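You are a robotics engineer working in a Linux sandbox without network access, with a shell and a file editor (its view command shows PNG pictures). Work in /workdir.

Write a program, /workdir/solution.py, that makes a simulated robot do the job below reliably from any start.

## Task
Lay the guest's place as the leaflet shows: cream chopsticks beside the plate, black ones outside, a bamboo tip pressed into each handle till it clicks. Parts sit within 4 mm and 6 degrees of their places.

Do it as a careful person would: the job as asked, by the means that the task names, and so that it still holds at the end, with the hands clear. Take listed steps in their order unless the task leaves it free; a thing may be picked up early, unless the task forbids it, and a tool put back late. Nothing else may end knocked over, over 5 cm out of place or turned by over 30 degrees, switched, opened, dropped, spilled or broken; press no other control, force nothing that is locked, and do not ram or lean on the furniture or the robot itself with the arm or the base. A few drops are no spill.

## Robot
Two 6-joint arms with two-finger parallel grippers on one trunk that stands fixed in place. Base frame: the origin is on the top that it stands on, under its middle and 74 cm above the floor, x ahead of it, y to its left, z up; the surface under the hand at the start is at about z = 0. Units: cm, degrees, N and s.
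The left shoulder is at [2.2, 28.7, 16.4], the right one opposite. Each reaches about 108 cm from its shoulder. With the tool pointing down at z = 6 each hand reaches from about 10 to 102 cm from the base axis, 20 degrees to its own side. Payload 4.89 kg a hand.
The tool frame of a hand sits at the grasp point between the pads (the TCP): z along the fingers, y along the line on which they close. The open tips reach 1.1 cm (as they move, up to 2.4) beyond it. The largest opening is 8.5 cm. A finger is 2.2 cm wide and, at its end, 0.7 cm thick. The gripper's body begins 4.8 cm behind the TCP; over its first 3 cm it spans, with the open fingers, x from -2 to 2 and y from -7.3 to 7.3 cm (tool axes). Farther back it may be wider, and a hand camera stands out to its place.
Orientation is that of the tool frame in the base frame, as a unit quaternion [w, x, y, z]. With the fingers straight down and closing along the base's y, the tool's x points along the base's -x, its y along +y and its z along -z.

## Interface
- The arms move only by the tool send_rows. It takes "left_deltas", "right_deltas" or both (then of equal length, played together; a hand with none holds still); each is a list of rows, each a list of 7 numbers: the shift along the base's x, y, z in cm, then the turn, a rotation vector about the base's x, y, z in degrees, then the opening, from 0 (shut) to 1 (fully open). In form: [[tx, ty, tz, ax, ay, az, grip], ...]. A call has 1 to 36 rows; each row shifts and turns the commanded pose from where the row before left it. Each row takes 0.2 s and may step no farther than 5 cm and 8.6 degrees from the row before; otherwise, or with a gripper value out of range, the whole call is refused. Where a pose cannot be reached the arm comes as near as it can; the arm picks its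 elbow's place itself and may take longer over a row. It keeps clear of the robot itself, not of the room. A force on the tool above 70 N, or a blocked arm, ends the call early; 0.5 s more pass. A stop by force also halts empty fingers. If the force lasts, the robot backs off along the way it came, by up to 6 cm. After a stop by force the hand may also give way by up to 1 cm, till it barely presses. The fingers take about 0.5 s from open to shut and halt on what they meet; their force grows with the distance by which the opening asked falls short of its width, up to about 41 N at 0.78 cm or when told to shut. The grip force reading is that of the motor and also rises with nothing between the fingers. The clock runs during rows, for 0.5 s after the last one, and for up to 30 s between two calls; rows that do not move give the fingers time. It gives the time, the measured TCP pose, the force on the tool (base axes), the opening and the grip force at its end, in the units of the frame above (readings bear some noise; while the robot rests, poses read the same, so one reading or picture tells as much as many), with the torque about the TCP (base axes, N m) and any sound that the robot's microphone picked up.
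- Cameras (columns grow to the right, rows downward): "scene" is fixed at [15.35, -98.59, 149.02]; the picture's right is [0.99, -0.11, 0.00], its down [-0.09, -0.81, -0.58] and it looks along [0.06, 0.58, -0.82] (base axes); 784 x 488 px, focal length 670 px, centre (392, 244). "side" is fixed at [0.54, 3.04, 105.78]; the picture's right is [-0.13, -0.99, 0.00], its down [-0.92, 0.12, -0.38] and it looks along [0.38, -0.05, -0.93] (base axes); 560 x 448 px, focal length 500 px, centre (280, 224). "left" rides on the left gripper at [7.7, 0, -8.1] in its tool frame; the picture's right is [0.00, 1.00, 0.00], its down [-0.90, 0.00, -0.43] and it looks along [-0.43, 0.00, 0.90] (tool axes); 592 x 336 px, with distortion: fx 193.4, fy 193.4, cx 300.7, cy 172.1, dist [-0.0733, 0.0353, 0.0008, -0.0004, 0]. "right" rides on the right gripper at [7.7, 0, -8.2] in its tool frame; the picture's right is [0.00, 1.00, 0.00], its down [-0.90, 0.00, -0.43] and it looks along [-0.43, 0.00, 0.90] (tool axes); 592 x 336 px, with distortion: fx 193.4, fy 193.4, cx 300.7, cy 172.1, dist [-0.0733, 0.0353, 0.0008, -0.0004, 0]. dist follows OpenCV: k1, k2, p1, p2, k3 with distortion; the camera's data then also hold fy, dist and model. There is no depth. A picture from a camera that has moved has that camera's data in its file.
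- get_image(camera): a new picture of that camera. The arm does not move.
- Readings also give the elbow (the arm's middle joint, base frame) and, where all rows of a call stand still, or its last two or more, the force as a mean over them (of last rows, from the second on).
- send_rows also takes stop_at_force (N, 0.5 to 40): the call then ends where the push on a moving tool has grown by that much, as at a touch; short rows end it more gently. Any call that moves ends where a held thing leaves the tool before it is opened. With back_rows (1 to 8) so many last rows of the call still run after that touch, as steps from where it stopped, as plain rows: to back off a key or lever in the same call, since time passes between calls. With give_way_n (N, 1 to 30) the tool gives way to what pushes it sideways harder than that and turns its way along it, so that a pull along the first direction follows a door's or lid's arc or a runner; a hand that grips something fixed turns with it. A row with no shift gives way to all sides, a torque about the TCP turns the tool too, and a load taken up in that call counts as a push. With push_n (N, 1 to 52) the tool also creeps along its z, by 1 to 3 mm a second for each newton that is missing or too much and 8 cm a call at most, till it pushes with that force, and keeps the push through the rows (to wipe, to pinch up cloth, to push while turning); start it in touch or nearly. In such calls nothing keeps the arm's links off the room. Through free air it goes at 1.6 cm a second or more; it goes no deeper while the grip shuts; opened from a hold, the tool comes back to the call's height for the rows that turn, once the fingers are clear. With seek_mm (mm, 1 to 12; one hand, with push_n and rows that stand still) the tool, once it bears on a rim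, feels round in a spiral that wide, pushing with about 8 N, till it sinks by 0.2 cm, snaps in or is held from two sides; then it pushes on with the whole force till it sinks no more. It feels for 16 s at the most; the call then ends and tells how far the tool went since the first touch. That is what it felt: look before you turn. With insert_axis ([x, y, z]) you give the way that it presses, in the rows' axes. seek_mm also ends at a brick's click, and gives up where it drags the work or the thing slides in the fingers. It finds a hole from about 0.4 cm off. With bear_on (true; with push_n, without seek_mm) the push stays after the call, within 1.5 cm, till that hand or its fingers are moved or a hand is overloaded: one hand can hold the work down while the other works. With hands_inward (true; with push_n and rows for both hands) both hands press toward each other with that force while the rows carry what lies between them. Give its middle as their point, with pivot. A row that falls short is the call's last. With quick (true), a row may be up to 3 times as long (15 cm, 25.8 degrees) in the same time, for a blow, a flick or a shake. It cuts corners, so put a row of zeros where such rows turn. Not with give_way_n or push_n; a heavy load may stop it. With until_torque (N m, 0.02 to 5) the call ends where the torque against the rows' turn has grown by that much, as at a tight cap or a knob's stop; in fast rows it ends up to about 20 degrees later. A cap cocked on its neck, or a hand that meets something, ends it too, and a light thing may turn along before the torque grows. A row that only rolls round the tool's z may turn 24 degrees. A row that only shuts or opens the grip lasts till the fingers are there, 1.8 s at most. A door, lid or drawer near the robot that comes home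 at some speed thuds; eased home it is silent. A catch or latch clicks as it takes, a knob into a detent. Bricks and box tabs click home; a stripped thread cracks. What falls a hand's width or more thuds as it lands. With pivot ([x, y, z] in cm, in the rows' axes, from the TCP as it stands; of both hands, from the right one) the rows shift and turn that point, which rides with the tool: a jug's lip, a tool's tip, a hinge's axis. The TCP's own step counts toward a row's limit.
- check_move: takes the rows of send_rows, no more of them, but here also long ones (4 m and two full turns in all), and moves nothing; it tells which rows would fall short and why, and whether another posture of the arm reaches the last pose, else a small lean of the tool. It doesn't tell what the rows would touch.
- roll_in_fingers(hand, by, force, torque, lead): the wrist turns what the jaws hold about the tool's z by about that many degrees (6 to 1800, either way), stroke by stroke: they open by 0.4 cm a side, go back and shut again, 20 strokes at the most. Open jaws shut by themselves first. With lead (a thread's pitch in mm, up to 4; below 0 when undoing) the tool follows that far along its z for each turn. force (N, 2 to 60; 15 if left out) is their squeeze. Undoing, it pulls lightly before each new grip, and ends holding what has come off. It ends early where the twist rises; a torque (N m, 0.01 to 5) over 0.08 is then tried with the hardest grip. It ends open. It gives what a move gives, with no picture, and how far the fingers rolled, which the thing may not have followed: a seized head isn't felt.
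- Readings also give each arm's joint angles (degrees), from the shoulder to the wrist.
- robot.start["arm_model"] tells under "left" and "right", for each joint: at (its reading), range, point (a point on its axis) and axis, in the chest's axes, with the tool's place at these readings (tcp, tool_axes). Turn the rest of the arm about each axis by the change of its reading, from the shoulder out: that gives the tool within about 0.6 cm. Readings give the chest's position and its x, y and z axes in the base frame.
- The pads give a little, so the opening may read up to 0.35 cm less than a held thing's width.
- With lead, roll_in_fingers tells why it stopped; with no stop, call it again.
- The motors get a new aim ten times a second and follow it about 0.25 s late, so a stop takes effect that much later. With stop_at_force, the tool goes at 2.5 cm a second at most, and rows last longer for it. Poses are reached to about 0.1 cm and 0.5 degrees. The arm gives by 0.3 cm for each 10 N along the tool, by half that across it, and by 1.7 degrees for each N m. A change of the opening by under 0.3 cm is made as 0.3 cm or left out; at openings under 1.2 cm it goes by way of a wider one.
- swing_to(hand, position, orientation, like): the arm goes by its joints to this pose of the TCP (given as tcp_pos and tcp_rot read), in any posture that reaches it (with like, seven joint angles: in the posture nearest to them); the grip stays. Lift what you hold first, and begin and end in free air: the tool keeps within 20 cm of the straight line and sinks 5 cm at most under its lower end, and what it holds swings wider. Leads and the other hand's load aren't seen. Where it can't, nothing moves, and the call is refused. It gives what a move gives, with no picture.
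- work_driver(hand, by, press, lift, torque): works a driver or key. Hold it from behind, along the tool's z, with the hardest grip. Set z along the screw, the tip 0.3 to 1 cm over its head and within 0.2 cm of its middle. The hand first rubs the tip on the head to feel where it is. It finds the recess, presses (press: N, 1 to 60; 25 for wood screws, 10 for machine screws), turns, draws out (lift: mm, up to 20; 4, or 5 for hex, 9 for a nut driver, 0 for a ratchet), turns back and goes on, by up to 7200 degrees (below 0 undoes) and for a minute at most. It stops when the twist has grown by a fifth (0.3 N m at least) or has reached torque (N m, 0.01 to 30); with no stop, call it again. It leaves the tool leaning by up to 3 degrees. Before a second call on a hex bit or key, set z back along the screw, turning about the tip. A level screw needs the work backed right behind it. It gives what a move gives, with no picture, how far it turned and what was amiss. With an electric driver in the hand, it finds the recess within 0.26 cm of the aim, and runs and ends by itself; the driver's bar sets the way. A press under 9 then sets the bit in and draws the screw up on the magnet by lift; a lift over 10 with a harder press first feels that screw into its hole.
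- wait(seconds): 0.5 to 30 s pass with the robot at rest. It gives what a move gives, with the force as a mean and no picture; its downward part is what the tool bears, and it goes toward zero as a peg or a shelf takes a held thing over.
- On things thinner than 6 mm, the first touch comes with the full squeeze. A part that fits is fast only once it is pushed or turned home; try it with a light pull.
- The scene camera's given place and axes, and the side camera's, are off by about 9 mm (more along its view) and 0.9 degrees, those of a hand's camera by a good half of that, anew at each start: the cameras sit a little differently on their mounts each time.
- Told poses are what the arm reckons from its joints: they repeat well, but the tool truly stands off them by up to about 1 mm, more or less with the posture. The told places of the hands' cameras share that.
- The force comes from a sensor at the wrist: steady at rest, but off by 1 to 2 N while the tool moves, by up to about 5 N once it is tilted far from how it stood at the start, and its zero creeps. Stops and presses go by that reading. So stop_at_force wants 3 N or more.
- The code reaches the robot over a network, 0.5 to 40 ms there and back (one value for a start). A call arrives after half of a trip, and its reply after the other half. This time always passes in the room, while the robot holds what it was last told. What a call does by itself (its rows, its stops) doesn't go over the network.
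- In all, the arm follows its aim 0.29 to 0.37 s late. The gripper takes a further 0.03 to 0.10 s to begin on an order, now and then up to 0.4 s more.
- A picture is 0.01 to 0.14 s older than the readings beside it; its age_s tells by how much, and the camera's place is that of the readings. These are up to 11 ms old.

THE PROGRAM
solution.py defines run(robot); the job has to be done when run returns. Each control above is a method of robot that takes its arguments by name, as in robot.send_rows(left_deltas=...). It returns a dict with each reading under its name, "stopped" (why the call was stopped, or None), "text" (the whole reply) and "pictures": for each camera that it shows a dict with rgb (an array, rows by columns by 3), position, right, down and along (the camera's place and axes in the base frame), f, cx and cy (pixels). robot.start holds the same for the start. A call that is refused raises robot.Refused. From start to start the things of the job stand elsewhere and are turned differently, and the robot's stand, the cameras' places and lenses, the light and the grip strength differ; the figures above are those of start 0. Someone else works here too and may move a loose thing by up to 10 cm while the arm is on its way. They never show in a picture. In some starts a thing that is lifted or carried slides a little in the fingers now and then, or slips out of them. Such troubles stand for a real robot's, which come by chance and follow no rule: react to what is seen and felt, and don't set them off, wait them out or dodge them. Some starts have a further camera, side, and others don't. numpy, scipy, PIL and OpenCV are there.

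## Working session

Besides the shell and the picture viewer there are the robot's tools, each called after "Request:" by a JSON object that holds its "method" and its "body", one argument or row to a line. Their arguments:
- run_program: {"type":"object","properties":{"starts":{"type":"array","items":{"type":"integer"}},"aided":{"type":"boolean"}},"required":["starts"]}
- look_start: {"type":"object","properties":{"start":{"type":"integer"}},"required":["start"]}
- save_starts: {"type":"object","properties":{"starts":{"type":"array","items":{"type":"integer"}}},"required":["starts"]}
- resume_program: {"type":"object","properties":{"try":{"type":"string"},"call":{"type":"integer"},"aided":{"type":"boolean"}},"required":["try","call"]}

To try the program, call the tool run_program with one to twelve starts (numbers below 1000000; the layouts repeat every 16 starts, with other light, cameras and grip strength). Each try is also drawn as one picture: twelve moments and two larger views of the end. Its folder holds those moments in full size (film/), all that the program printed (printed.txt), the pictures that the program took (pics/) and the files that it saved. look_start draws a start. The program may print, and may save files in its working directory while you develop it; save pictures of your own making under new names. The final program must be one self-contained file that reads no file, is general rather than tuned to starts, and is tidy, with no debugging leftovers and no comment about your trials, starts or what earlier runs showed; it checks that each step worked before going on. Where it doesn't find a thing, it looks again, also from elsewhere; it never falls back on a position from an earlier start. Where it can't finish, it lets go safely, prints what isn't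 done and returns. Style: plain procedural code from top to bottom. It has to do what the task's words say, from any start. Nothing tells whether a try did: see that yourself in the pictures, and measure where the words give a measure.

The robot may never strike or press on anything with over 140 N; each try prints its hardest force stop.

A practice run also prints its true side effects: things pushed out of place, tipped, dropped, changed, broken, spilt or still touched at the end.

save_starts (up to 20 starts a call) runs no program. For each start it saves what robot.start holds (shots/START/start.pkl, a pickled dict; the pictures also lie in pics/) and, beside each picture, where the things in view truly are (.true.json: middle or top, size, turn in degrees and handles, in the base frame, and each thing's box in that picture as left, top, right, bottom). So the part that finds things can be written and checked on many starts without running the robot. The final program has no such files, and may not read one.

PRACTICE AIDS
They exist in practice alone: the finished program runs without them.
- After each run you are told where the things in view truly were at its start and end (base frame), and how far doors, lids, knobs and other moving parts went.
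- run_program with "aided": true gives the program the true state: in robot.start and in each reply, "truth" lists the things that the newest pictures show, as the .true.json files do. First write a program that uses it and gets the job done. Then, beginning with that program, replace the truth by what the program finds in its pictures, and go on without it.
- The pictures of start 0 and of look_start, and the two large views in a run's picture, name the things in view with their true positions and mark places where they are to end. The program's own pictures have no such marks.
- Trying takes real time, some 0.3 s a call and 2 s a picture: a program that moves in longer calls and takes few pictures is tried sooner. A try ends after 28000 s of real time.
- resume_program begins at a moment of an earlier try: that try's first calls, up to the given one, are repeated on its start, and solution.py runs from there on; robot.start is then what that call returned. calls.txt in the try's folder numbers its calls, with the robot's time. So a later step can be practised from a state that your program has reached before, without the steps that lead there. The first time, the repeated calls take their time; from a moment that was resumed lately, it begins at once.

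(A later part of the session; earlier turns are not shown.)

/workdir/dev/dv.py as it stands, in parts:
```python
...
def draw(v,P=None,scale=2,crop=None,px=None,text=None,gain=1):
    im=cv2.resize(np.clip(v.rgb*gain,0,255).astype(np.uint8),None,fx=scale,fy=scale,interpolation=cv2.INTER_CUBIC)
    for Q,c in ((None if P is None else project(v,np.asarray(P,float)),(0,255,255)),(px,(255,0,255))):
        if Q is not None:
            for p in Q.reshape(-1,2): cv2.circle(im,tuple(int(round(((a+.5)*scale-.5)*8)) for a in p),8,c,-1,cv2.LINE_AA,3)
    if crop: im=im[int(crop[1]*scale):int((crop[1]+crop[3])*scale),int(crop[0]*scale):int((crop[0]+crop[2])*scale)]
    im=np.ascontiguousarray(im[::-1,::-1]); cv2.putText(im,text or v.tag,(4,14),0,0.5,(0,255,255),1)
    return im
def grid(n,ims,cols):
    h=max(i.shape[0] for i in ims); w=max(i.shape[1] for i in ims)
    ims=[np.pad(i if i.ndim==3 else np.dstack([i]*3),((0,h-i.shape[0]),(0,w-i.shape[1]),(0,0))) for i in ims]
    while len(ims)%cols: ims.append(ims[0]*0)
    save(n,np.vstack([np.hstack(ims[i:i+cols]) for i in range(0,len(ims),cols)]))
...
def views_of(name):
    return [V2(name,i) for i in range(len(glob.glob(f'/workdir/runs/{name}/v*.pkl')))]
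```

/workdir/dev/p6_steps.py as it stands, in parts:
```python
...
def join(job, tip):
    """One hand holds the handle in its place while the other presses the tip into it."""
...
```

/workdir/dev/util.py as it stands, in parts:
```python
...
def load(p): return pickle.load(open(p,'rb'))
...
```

```bash
cd /workdir/dev; cat aid.py dbg.py dv.py
```

```text
# ======== aided stand-ins (development only)
VANTAGE = {"right": [(30, 0, 46, 0), (30, -10, 30, 80), (34, -28, 30, -90), (36, 12, 30, -60)],
           "left": [(30, 0, 46, 0), (30, 12, 30, -80), (34, 32, 32, -90), (36, -8, 30, 60)]}
def locate(job, view, kind, place, held):
    ts = [tplace(t) for t in view.truth if kind_of(t['name']) == kind]
    if not ts: return place, 0.0
    t = min(ts, key=lambda t: np.linalg.norm(t[:3] - place[:3]))
    if SHAPES[kind][3]: t[3:] = place[3:]
    if kind == 'rest': t[3] = place[3] + wrap(t[3] - place[3], 180)
    if kind in ('tip', 'cream', 'black') and abs(wrap(t[3] - place[3])) > 90: t[3], t[4] = wrap(t[3] + 180), -t[4]
    d = np.r_[to_thing(place, t[:3]), wrap(t[3] - place[3]), t[4] - place[4]]
    if np.linalg.norm(d[:3]) > (1.8 if held else 1.0):
        print('   MOVED', kind, place, t); return place, 0.0
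    if abs(d[2]) < 0.25: t[2] = place[2]
    if abs(d[4]) < 1.6: t[4] = place[4]
    f, s = fit_thing(view, kind, t, (0.15, 0.15, 1.0), (0, 1) if SHAPES[kind][3] else (0, 1, 3))
    e = np.r_[to_thing(t, f[:3])[:2], f[3] - t[3]]
    print('   locate', kind, 'held' if held else '', 'truth-exp', d, 'fit-truth', e, round(s, 2))
    if abs(e[0]) > 0.2: f = displaced(f, -e[0])
    return f, 1.0
def survey(job):
    first = job.board is None; truth = {}
    for hand in HANDS:
        park(job, other(hand)); set_jaws(job, hand, JAWS); views = []
        def see(pose):
            travel(job, hand, pose); v = look(job, hand)
            for t in v.truth: truth[t['name'], tuple(t['centre'])] = t
            return v
        if hand == 'left': see(camera_pose([30, 0, 46], 0, 8))
        b = [tplace(t) for t in truth.values() if kind_of(t['name']) == 'board'][-1]
        for yaw in (-90 * SIDE[hand], 0, 90 * SIDE[hand]) if first else (0,): views.append(see(np.r_[b[:2], 15, yaw, 0, 0]))
        job.board, job.mount[hand], n = fit_board(views, b, job.mount[hand], job.covered, calibrate=first)
        see(camera_pose([35, b[1] + 29 * SIDE[hand], 30], 90 * SIDE[hand], 8))
        print('   board', hand, job.board, job.board - b, job.mount[hand], n)
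    leaf = [t for t in truth.values() if 'leaflet' in t['name']][0]['centre'][0] - 9.65
    job.fixtures = [(np.array([leaf + 6.2, b[1], 13.2, 0, 63]), np.array([15, 28, 0.1, 0])), (np.array([30, b[1] + 106, 0, 0, 0]), np.array([100, 50, 100, 0])),
                    (np.array([3, 0, 5, 0, 0]), np.array([9, 5, 6, 0])), (np.zeros(5), np.array([0, 0, 100, 5]))]
    for kind in SHAPES:
        found = sorted((tplace(t) for t in truth.values() if kind_of(t['name']) == kind), key=lambda p: -p[1])
        parts = [p for p in job.parts if p.kind == kind]
        for p in parts:
            p.place, p.done = None, False
            near = [k for k, f in enumerate(found) if np.linalg.norm((f - target(job, p))[:3]) < 1.2]
            if near:
                p.place = found.pop(near[0]); e = error(job, p, p.place)
                p.done = e < 0.3 and (kind != 'tip' or p.clicked); print('   stock', p.name, round(e, 2))
        for p in parts:
            if p.place is None:
                if not found: raise Setback('missing ' + p.name)
                p.place = found.pop(0)
            if SHAPES[kind][3]: p.place[3] = 0
_error = error
def inspect(job, hand, part, _inspect=inspect):
    e = _inspect(job, hand, part)
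    return 0.0 if e < 0.4 else e


# ======== debugging wrappers (development only)
import pickle, sys, time, traceback
np.set_printoptions(precision=2, suppress=True, linewidth=200)
def kind_of(name):
    for k, n in (('cream', 'cream'), ('black', 'black'), ('tip', 'bamboo'), ('rest', 'k rest'), ('plate', 'plate'), ('cup', 'cup'), ('board', 'board')):
        if n in name: return k
def tplace(t):
    k = kind_of(t['name']); c = list(t['centre'])
    if k in ('cream', 'black', 'tip'): return np.array(c + [t['yaw'] + 90, 90 - t['tilt']], float)
    if k == 'board': c[2] = 1.0
    return np.array(c + [t['yaw'], 0], float)
class Spy:
    def __init__(s, robot): s.r = robot; s.last = {}; s.n = {}; s.known = None
    def __getattr__(s, name):
        f = getattr(s.r, name)
        if name not in ('get_image', 'send_rows', 'check_move', 'wait'): return f
        def g(**k):
            s.n[name] = s.n.get(name, 0) + 1
            s.last[name] = r = f(**k); return r
        return g
_look, _send, _run, _reachable = look, send, run, reachable
_N = [0]
def _stack(n=4):
    f = sys._getframe(2); names = []
    while f and len(names) < n:
        if not f.f_code.co_name.startswith(('<', '_', 'wrapped')) and f.f_code.co_name != 'run': names.append(f.f_code.co_name)
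        f = f.f_back
    return names
def look(job, hand, *a, **k):
    v = _look(job, hand, *a, **k)
    v.truth = job.robot.last['get_image'].get('truth')
    d = {a: b for a, b in vars(v).items() if a in ('hand', 'told_at', 'told_axes', 'focal', 'centre', 'dist', 'jaws', 'at', 'axes', 'truth')}
    d['rgb'] = v.rgb.astype(np.uint8); d['aim'] = job.aim[hand]; d['by'] = _stack(3)
    d['board'] = job.board; d['mount'] = dict(job.mount); d['t'] = job.reply.get('t'); d['covered'] = set(job.covered)
    d['parts'] = [(p.name, p.kind, p.place) for p in job.parts]; d['pose'] = measured_pose(job, hand)
    d['load'] = {h: l and (l.part.name, l.part.kind, riding(l.part.place, l.pose, measured_pose(job, h))) for h, l in job.load.items()}
    pickle.dump(d, open(f'v{_N[0]:03d}.pkl', 'wb')); print(f'  [v{_N[0]:03d} {hand} {" ".join(d["by"])} call {sum(job.robot.n.values())}]'); _N[0] += 1
    return v
def send(job, hand, rows, **o):
    s = _send(job, hand, rows, **o)
    extra = [l for l in job.reply['text'].split('\n') if not l.startswith(('t:', 'left_', 'right_', 'chest', 'left joints', 'right joints', 'truth'))]
    if extra: print('  >>', job.reply['t'], hand, ' '.join(_stack()), ':', ' | '.join(extra).replace("the force on the tool changed by as much as was asked; the commanded pose now lies on the row's line, as far along as the tool got", 'touch')[:420], reading(job, hand, 'ft_force'), reading(job, hand, 'width'))
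    return s
def reachable(job, **paths):
    r = _reachable(job, **paths)
    if not r: print('   unreach', _stack(1), {h: np.round(p[-1]) for h, p in paths.items()}, job.robot.last['check_move']['text'].replace('\n', ' ')[:130])
    return r
def _traced(name):
    f = globals()[name]
    def wrapped(job, part, *a):
        if name in ('lay', 'join'): print('==', name, part.name, part.place, 't', job.reply['t'])
        r = f(job, part, *a)
        if name.startswith('plan'): print('   plan', r)
        return r
    globals()[name] = wrapped
for _name in ('lay', 'join', 'plan_carry', 'plan_joining'): _traced(_name)
def run(robot):
    spy = Spy(robot); t = time.time()
    try: _run(spy)
    except Exception: print(traceback.format_exc()[-1500:])
    print('calls', spy.n, 'real', round(time.time() - t), 'cpu', round(time.process_time()))
import pickle, glob, sys, os, time
import numpy as np, cv2
from types import SimpleNamespace
_src=''.join(open(f).read() for f in sorted(glob.glob('/workdir/dev/p[0-9]_*.py')))
exec(compile(_src,'sol','exec'),globals())
np.set_printoptions(precision=2, suppress=True, linewidth=170)
def rdir(r): return glob.glob(f'/workdir/runs/{int(r):03d}_*')[0]
def V(r,i):
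    d=pickle.load(open(f'{rdir(r)}/v{i:03d}.pkl','rb')); v=SimpleNamespace(**d); v.rgb=v.rgb.astype(np.float32); v.mounts=d['mount']; v.mount=d['mount'][v.hand]; v.tag=f'{r}/{i}'
    return mounted(v,v.mount)
def nviews(r): return len(glob.glob(rdir(r)+'/v*.pkl'))
def save(n,im): cv2.imwrite(f'/workdir/view/{n}.png',np.ascontiguousarray(np.clip(im,0,255).astype(np.uint8)[...,::-1]) if im.ndim==3 else np.clip(im,0,255).astype(np.uint8))
def draw(v,P=None,scale=2,crop=None,px=None,text=None,gain=1):
    im=cv2.resize(np.clip(v.rgb*gain,0,255).astype(np.uint8),None,fx=scale,fy=scale,interpolation=cv2.INTER_CUBIC)
    for Q,c in ((None if P is None else project(v,np.asarray(P,float)),(0,255,255)),(px,(255,0,255))):
        if Q is not None:
            for p in Q.reshape(-1,2): cv2.circle(im,tuple(int(round(((a+.5)*scale-.5)*8)) for a in p),8,c,-1,cv2.LINE_AA,3)
    if crop: im=im[int(crop[1]*scale):int((crop[1]+crop[3])*scale),int(crop[0]*scale):int((crop[0]+crop[2])*scale)]
    im=np.ascontiguousarray(im[::-1,::-1]); cv2.putText(im,text or v.tag,(4,14),0,0.5,(0,255,255),1)
    return im
def grid(n,ims,cols):
    h=max(i.shape[0] for i in ims); w=max(i.shape[1] for i in ims)
    ims=[np.pad(i if i.ndim==3 else np.dstack([i]*3),((0,h-i.shape[0]),(0,w-i.shape[1]),(0,0))) for i in ims]
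    while len(ims)%cols: ims.append(ims[0]*0)
    save(n,np.vstack([np.hstack(ims[i:i+cols]) for i in range(0,len(ims),cols)]))
def ortho(v,place,hx,hy,res,z=0):
    x,y=np.meshgrid(np.arange(-hx*res,hx*res+1)/res,np.arange(hy*res,-hy*res-1,-1)/res)
    P=to_base(np.asarray(place,float),np.stack([x,y,0*x+z],-1))
    px=project(v,P).astype(np.float32)
    return cv2.remap(v.rgb,px,None,cv2.INTER_CUBIC)
def ruled(im,hx,hy,res,gain=1.2):
    im=np.clip(im*gain,0,255).astype(np.uint8)
    for k in np.arange(-int(hx*2),int(hx*2)+1)/2:
        x=int(round((k+hx)*res)); cv2.line(im,(x,0),(x,10 if k%1 else 18),(0,255,255),1)
        if k%1==0: cv2.putText(im,str(int(k)),(x+2,28),0,0.4,(0,255,255),1)
    for k in np.arange(-int(hy*2),int(hy*2)+1)/2:
        y=int(round((hy-k)*res)); cv2.line(im,(0,y),(10 if k%1 else 18,y),(0,255,255),1)
    return im
def old(r,n,mount=None):
    d=pickle.load(open(f'{rdir(r)}/{n}.pkl','rb'))
    v=SimpleNamespace(rgb=d['rgb'].astype(np.float32),told_at=np.array(d['position']),told_axes=Rotation.from_matrix([d['right'],d['down'],d['along']]).as_matrix(),focal=np.array([d['f'],d['fy']]),centre=np.array([d['cx'],d['cy']]),dist=d['dist'],jaws=8.5,tag=n)
    return mounted(v,np.array(mount))
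MR=[-0.135, -0.199, 0.11, 0.136, 0.102, -0.222]; ML=[-0.233, 0.136, -0.04, 0.537, -0.316, -0.257]
def kind_of(name):
    for k,n in (('cream','cream'),('black','black'),('tip','bamboo'),('rest','k rest'),('plate','plate'),('cup','cup'),('board','board')):
        if n in name: return k
def tplace(t):
    k=kind_of(t['name']); c=list(t['centre'])
    if k in ('cream','black','tip'): return np.array(c+[t['yaw']+90,90-t['tilt']],float)
    if k=='board': c[2]=1.0
    return np.array(c+[t['yaw'],0],float)
def truths(v,k): return [tplace(t) for t in v.truth if kind_of(t['name'])==k]
def V2(name,i):
    d=pickle.load(open(glob.glob(f'/workdir/runs/{name}')[0]+f'/v{i:03d}.pkl','rb')); v=SimpleNamespace(**d); v.rgb=v.rgb.astype(np.float32); v.mounts=d['mount']; v.mount=d['mount'][v.hand]; v.tag=f'{name}/{i}'.replace('_start','s')
    return mounted(v,v.mount)
def views_of(name):
    return [V2(name,i) for i in range(len(glob.glob(f'/workdir/runs/{name}/v*.pkl')))]
```

View /workdir/start0/pics/000_scene.png

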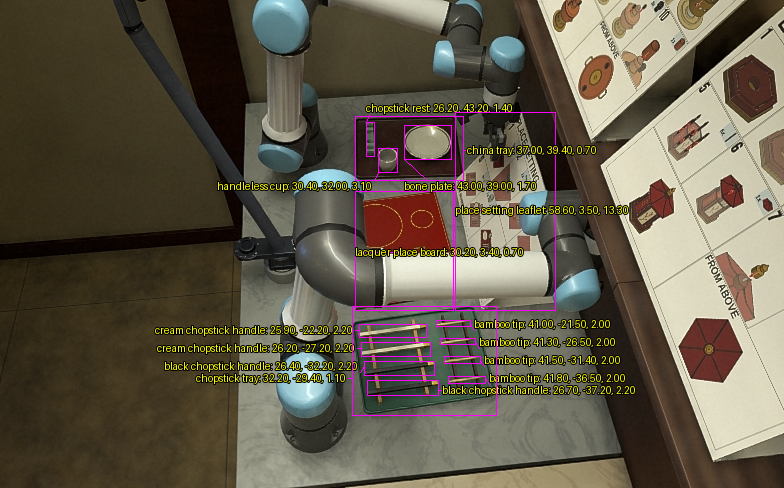

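```bash
cd /workdir/dev; ls ../runs; ls ../runs/017_start1 | head -20; python3 - <<'E'
from dv import *
for n in ('016_start0','017_start1','017_start7','017_start12','017_start14'):
    vs=views_of(n); print(n,len(vs)); print(' '.join(f"{i}:{v.hand[0]}:{v.by[0]}" for i,v in enumerate(vs[:45])))
vs=views_of('017_start1')
grid('a',[draw(v,scale=1) for v in vs[:9]],3)
for t in vs[0].truth: print(t)
E
```

```text
002_start1
003_start0
004_start0
005_start0
006_start12
007_start12
008_start0
009_start0
010_start0
011_start0
012_start0
013_start0
014_start0
015_start0
016_start0
017_start1
017_start12
017_start14
017_start7
018_start12
018_start13
calls.txt
film
film.png
pics
printed.txt
solution.py
v000.pkl
v001.pkl
v002.pkl
v003.pkl
v004.pkl
v005.pkl
v006.pkl
v007.pkl
v008.pkl
v009.pkl
v010.pkl
v011.pkl
v012.pkl
v013.pkl
016_start0 45
0:l:survey 1:l:survey 2:l:survey 3:l:survey 4:r:survey 5:r:survey 6:r:survey 7:r:survey 8:r:take 9:r:set_down 10:r:inspect 11:r:take 12:r:set_down 13:r:inspect 14:r:take 15:r:set_down 16:r:inspect 17:r:take 18:r:set_down 19:r:inspect 20:r:take 21:r:set_down 22:r:inspect 23:r:take 24:r:set_down 25:r:inspect 26:r:take 27:r:set_down 28:r:inspect 29:r:take 30:r:set_down 31:r:inspect 32:r:take 33:l:take 34:r:press_home 35:r:inspect 36:r:take 37:r:set_down 38:r:inspect 39:r:take 40:r:set_down 41:r:inspect 42:r:take 43:l:take 44:r:press_home
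017_start1 121
0:l:see 1:l:see 2:l:see 3:l:see 4:l:see 5:r:see 6:r:see 7:r:see 8:r:see 9:r:take 10:r:set_down 11:r:set_down 12:r:set_down 13:r:set_down 14:r:set_down 15:l:see 16:l:see 17:l:see 18:r:see 19:r:see 20:r:take 21:r:set_down 22:r:inspect 23:r:take 24:r:set_down 25:r:inspect 26:r:take 27:r:set_down 28:r:inspect 29:r:take 30:r:set_down 31:r:inspect 32:r:take 33:r:set_down 34:r:inspect 35:l:take 36:r:look_from_aside 37:r:take 38:l:join 39:l:inspect 40:r:take 41:r:set_down 42:r:inspect 43:l:take 44:r:look_from_aside
017_start7 97
0:l:see 1:l:see 2:l:see 3:l:see 4:l:see 5:r:see 6:r:see 7:r:see 8:r:see 9:r:take 10:r:set_down 11:r:inspect 12:r:take 13:r:set_down 14:r:inspect 15:r:take 16:r:set_down 17:r:inspect 18:r:take 19:r:set_down 20:r:inspect 21:r:take 22:r:set_down 23:r:inspect 24:l:see 25:l:see 26:l:see 27:r:see 28:r:see 29:r:take 30:r:set_down 31:r:inspect 32:r:take 33:l:look_from_aside 34:l:take 35:r:join 36:r:inspect 37:r:take 38:l:look_from_aside 39:l:take 40:r:join 41:r:inspect 42:r:take 43:l:look_from_aside 44:l:take
017_start12 44
0:l:see 1:l:see 2:l:see 3:l:see 4:l:see 5:r:see 6:r:see 7:r:see 8:r:see 9:l:see 10:l:see 11:l:see 12:r:see 13:r:see 14:l:see 15:l:see 16:l:see 17:r:see 18:r:see 19:l:see 20:l:see 21:l:see 22:r:see 23:r:see 24:l:see 25:l:see 26:l:see 27:r:see 28:r:see 29:l:see 30:l:see 31:l:see 32:r:see 33:r:see 34:l:see 35:l:see 36:l:see 37:r:see 38:r:see 39:l:see 40:l:see 41:l:see 42:r:see 43:r:see
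017_start14 59
0:l:see 1:l:see 2:l:see 3:l:see 4:l:see 5:r:see 6:r:see 7:r:see 8:r:see 9:r:take 10:r:set_down 11:l:see 12:l:see 13:l:see 14:r:see 15:r:see 16:r:take 17:r:set_down 18:l:see 19:l:see 20:l:see 21:r:see 22:r:see 23:r:take 24:r:set_down 25:l:see 26:l:see 27:l:see 28:r:see 29:r:see 30:r:take 31:r:set_down 32:l:see 33:l:see 34:l:see 35:r:see 36:r:see 37:r:take 38:l:see 39:l:see 40:l:see 41:r:see 42:r:see 43:r:take 44:r:set_down
{'name': 'lacquer place board', 'centre': [30.3, -0.5, 0.7], 'size': [34.0, 28.0, 1.4], 'yaw': -13.0, 'tilt': 0, 'foot_top_z': [0.0, 1.4]}
{'name': 'chopstick rest', 'centre': [28.5, 39.3, 1.4], 'size': [12.4, 2.2, 1.8], 'yaw': -97.0, 'tilt': 0, 'foot_top_z': [0.5, 2.3]}
{'name': 'bone plate', 'centre': [45.0, 34.1, 1.7], 'size': [14.0, 14.0, 2.4], 'yaw': -97.0, 'tilt': 0, 'foot_top_z': [0.5, 2.9]}
{'name': 'handleless cup', 'centre': [31.9, 27.8, 3.1], 'size': [5.6, 5.5, 5.2], 'yaw': -97.0, 'tilt': 0, 'foot_top_z': [0.5, 5.7]}
{'name': 'cream chopstick handle', 'centre': [30.0, -24.7, 2.2], 'size': [0.9, 0.9, 16.5], 'yaw': -88.0, 'tilt': 90, 'foot_top_z': [1.7, 2.6]}
{'name': 'cream chopstick handle', 'centre': [30.1, -29.7, 2.2], 'size': [0.9, 0.9, 16.5], 'yaw': -88.0, 'tilt': 90, 'foot_top_z': [1.7, 2.6]}
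{'name': 'black chopstick handle', 'centre': [30.3, -34.7, 2.2], 'size': [0.9, 0.9, 16.5], 'yaw': -88.0, 'tilt': 90, 'foot_top_z': [1.7, 2.6]}
{'name': 'black chopstick handle', 'centre': [30.4, -39.7, 2.2], 'size': [0.9, 0.9, 16.5], 'yaw': -88.0, 'tilt': 90, 'foot_top_z': [1.7, 2.6]}
{'name': 'bamboo tip', 'centre': [45.1, -24.4, 2.0], 'size': [0.7, 0.7, 8.7], 'yaw': -88.0, 'tilt': 90, 'foot_top_z': [1.6, 2.4]}
{'name': 'bamboo tip', 'centre': [45.2, -29.4, 2.0], 'size': [0.7, 0.7, 8.7], 'yaw': -88.0, 'tilt': 90, 'foot_top_z': [1.6, 2.4]}
{'name': 'bamboo tip', 'centre': [45.4, -34.3, 2.0], 'size': [0.7, 0.7, 8.7], 'yaw': -89.0, 'tilt': 90, 'foot_top_z': [1.6, 2.4]}
{'name': 'bamboo tip', 'centre': [45.5, -39.4, 2.0], 'size': [0.7, 0.7, 8.7], 'yaw': -88.0, 'tilt': 90, 'foot_top_z': [1.6, 2.4]}
{'name': 'place setting leaflet', 'centre': [64.0, -3.4, 13.3], 'size': [42.0, 19.3, 26.5], 'yaw': -89.0, 'tilt': 0, 'foot_top_z': [0.0, 26.5]}
{'name': 'chopstick tray', 'centre': [36.2, -32.1, 1.1], 'size': [24.0, 31.0, 2.3], 'yaw': -88.0, 'tilt': 0, 'foot_top_z': [0.0, 2.3]}
```

View /workdir/view/a.png

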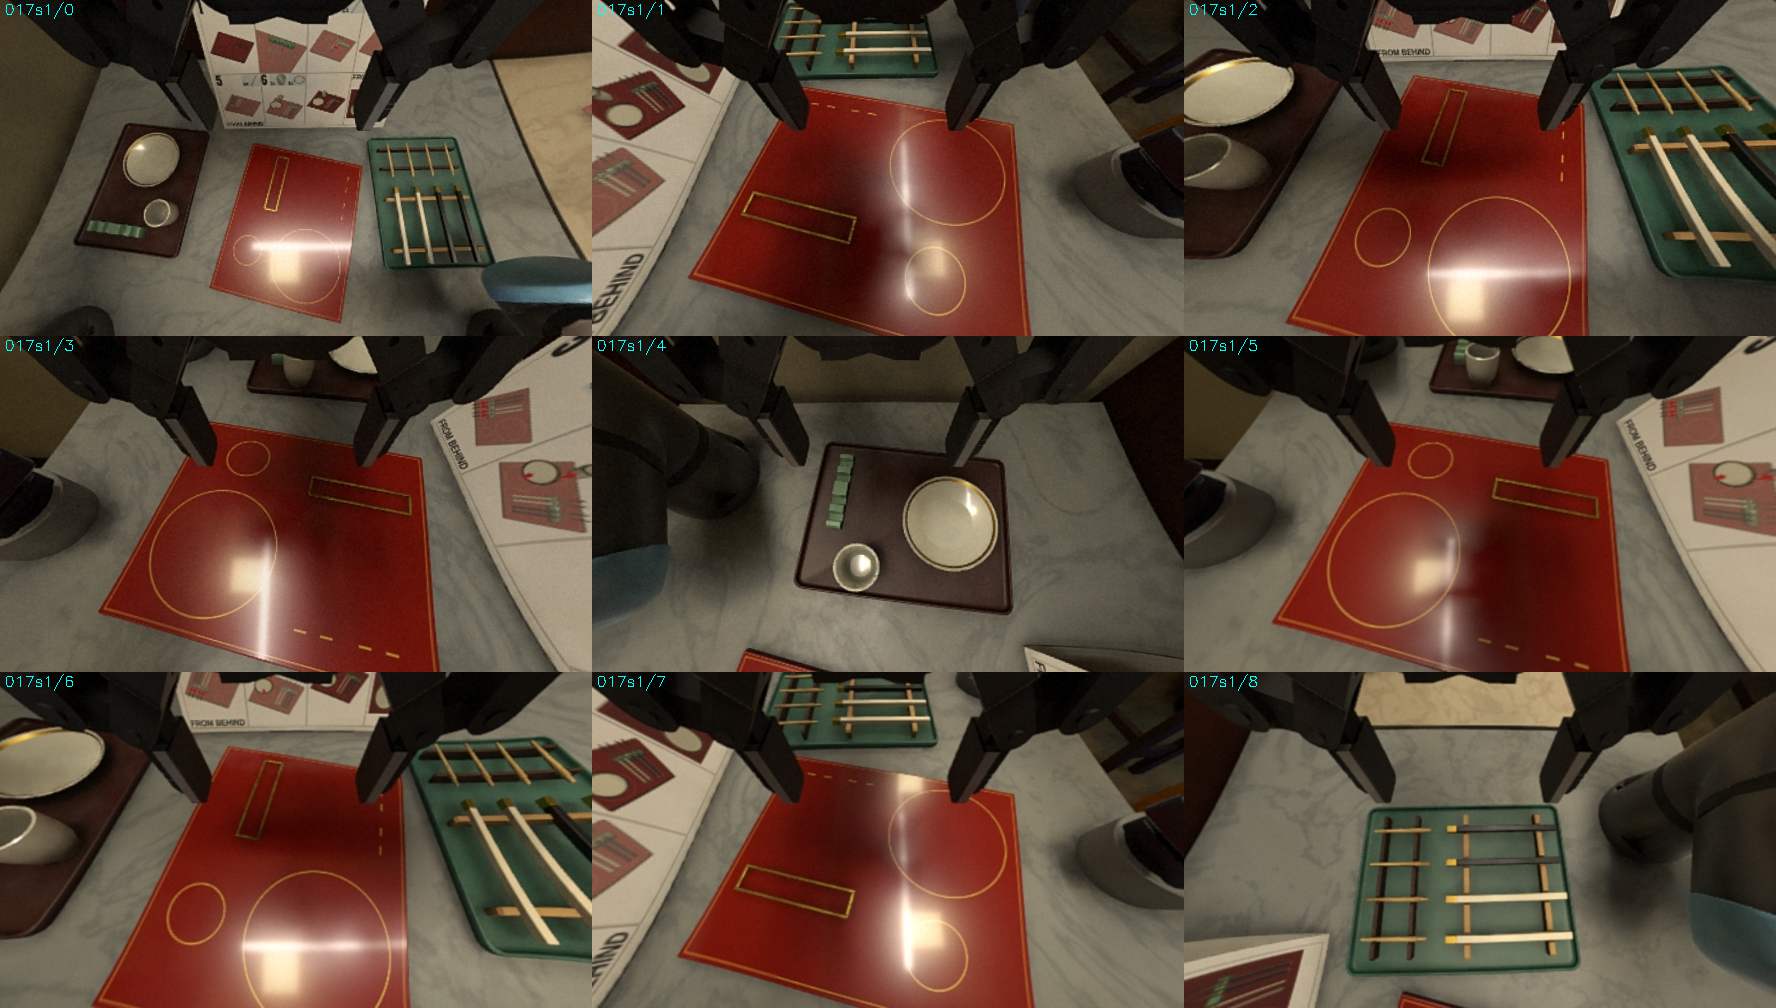

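```bash
cd /workdir/dev; python3 - <<'E'
from dv import *
L=pickle.load(open('layouts.pkl','rb'))
print(type(L), len(L))
for s in (L if isinstance(L,dict) else range(len(L))):
    ts=L[s]
    ts=list(ts.values()) if isinstance(ts,dict) else ts
    print(s,' | '.join(f"{t['name'].split()[-1][:6] if 'handle' not in t['name'] or 'cup' in t['name'] else t['name'][:1]} {t['centre'][0]:.0f},{t['centre'][1]:.0f},{t['yaw']:.0f}" for t in ts))
E
```

```text
<class 'dict'> 16
0 board 30,3,-86 | rest 26,43,-93 | plate 43,39,-93 | cup 30,32,-93 | c 26,-22,-87 | c 26,-27,-87 | b 26,-32,-87 | b 27,-37,-87 | tip 41,-22,-87 | tip 41,-26,-87 | tip 42,-31,-87 | tip 42,-36,-87 | leafle 59,4,-90 | tray 37,39,-93 | tray 32,-29,-87
1 board 30,-0,-13 | rest 28,39,-97 | plate 45,34,-97 | cup 32,28,-97 | c 30,-25,-88 | c 30,-30,-88 | b 30,-35,-88 | b 30,-40,-88 | tip 45,-24,-88 | tip 45,-29,-88 | tip 45,-34,-89 | tip 46,-39,-88 | leafle 64,-3,-89 | tray 36,-32,-88 | tray 39,35,-97
2 board 38,10,-90 | rest 25,45,-88 | plate 42,42,-88 | cup 31,34,-88 | c 31,-15,-91 | c 31,-20,-91 | b 31,-25,-91 | b 30,-30,-91 | tip 46,-15,-91 | tip 46,-20,-91 | tip 46,-25,-91 | tip 46,-30,-91 | leafle 65,11,-93 | tray 37,-23,-91 | tray 36,42,-88
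3 board 32,4,-91 | rest 24,40,-84 | plate 41,39,-84 | cup 30,30,-84 | c 25,-22,-90 | c 25,-27,-90 | b 25,-32,-90 | b 25,-37,-90 | tip 40,-22,-89 | tip 40,-27,-89 | tip 40,-32,-90 | tip 40,-37,-89 | leafle 61,-0,-89 | tray 31,-29,-90 | tray 35,38,-84
4 board 31,4,-92 | rest 24,42,-91 | plate 41,39,-91 | cup 28,31,-91 | c 26,-20,-92 | c 26,-25,-92 | b 26,-30,-92 | b 26,-35,-92 | tip 41,-21,-92 | tip 41,-26,-92 | tip 41,-31,-92 | tip 41,-36,-92 | leafle 61,-1,-90 | tray 32,-28,-92
5 board 33,2,-91 | rest 20,37,-87 | plate 38,35,-87 | cup 26,26,-87 | c 27,-21,-90 | c 27,-26,-90 | b 27,-31,-90 | b 27,-36,-90 | tip 42,-21,-90 | tip 42,-26,-90 | tip 42,-31,-90 | tip 42,-36,-90 | leafle 61,2,-90 | tray 33,-28,-90 | tray 32,35,-87
6 board 37,3,-94 | rest 26,42,-88 | plate 43,39,-88 | cup 31,31,-88 | c 32,-22,-90 | c 32,-27,-90 | b 32,-32,-90 | b 32,-37,-90 | tip 47,-22,-90 | tip 47,-27,-90 | tip 47,-32,-90 | tip 47,-37,-90 | leafle 64,4,-90 | tray 38,-29,-90
7 board 31,9,169 | rest 26,46,-94 | plate 43,42,-94 | cup 30,35,-94 | c 30,-16,-87 | c 30,-21,-87 | b 31,-26,-87 | b 31,-31,-87 | tip 45,-15,-87 | tip 46,-20,-87 | tip 46,-25,-87 | tip 46,-30,-87 | leafle 66,11,-94 | tray 36,-23,-87 | tray 37,42,-94
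8 board 33,4,-88 | rest 24,43,-90 | plate 41,40,-90 | cup 29,32,-90 | c 27,-22,-93 | c 27,-27,-93 | b 26,-32,-93 | b 26,-37,-93 | tip 42,-22,-93 | tip 42,-27,-93 | tip 42,-32,-93 | tip 41,-37,-93 | leafle 60,2,-92 | tray 32,-29,-93 | tray 35,40,-90
9 board 33,8,-90 | rest 24,48,-96 | plate 40,44,-96 | cup 27,37,-96 | c 25,-16,-93 | c 25,-21,-93 | b 24,-26,-93 | b 24,-31,-93 | tip 40,-17,-93 | tip 40,-22,-93 | tip 40,-27,-93 | tip 39,-32,-93 | leafle 59,3,-87 | tray 31,-24,-93 | tray 34,44,-96
10 board 35,-2,-95 | rest 25,35,-91 | plate 42,32,-91 | cup 29,24,-91 | c 32,-26,-90 | c 32,-31,-90 | b 32,-36,-90 | b 32,-41,-90 | tip 47,-26,-90 | tip 47,-31,-90 | tip 47,-36,-90 | tip 47,-41,-90 | leafle 66,1,-89 | tray 38,-34,-90 | tray 36,32,-91
11 board 32,3,-89 | rest 24,41,-83 | plate 41,40,-83 | cup 30,31,-83 | c 27,-21,-90 | c 27,-26,-90 | b 27,-31,-90 | b 27,-36,-90 | tip 42,-21,-90 | tip 42,-26,-90 | tip 42,-31,-90 | tip 42,-36,-90 | leafle 61,-0,-91 | tray 33,-28,-90 | tray 35,39,-83
12 board 32,3,-90 | rest 20,44,-91 | plate 37,40,-91 | cup 24,33,-91 | c 24,-22,-88 | c 25,-27,-88 | b 25,-32,-88 | b 25,-37,-88 | tip 40,-22,-88 | tip 40,-27,-88 | tip 40,-32,-88 | tip 40,-37,-88 | leafle 59,-2,-87
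13 board 33,4,-90 | rest 20,39,-89 | plate 37,36,-89 | cup 25,28,-89 | c 27,-21,-90 | c 27,-26,-90 | b 27,-31,-90 | b 27,-36,-90 | tip 42,-21,-90 | tip 42,-26,-90 | tip 42,-31,-90 | tip 42,-36,-90 | leafle 60,4,-90 | tray 33,-28,-90 | tray 31,36,-89
14 board 30,-1,86 | rest 26,36,-88 | plate 43,34,-88 | cup 31,26,-88 | c 32,-26,-90 | c 32,-31,-90 | b 32,-36,-90 | b 32,-41,-90 | tip 47,-26,-90 | tip 47,-31,-90 | tip 47,-36,-90 | tip 47,-41,-90 | leafle 66,-1,-90 | tray 38,-34,-90 | tray 37,34,-88
15 board 33,4,-88 | rest 23,43,-96 | plate 40,38,-96 | cup 27,32,-96 | c 24,-22,-86 | c 25,-27,-86 | b 25,-32,-86 | b 26,-37,-86 | tip 40,-21,-86 | tip 40,-26,-86 | tip 40,-31,-86 | tip 40,-36,-86 | leafle 61,-0,-90 | tray 34,39,-96 | tray 31,-29,-86
```

```bash
cd /workdir/dev; python3 - <<'E'
from dv import *
vs=views_of('017_start7')
ids=[9,10,11,12,13,14,21,22,23,32,33,34,35,36,37]
grid('a',[draw(vs[i],scale=1,text=f'{i} {vs[i].by[0]}') for i in ids],3)
E
```

```text
(no output)
```

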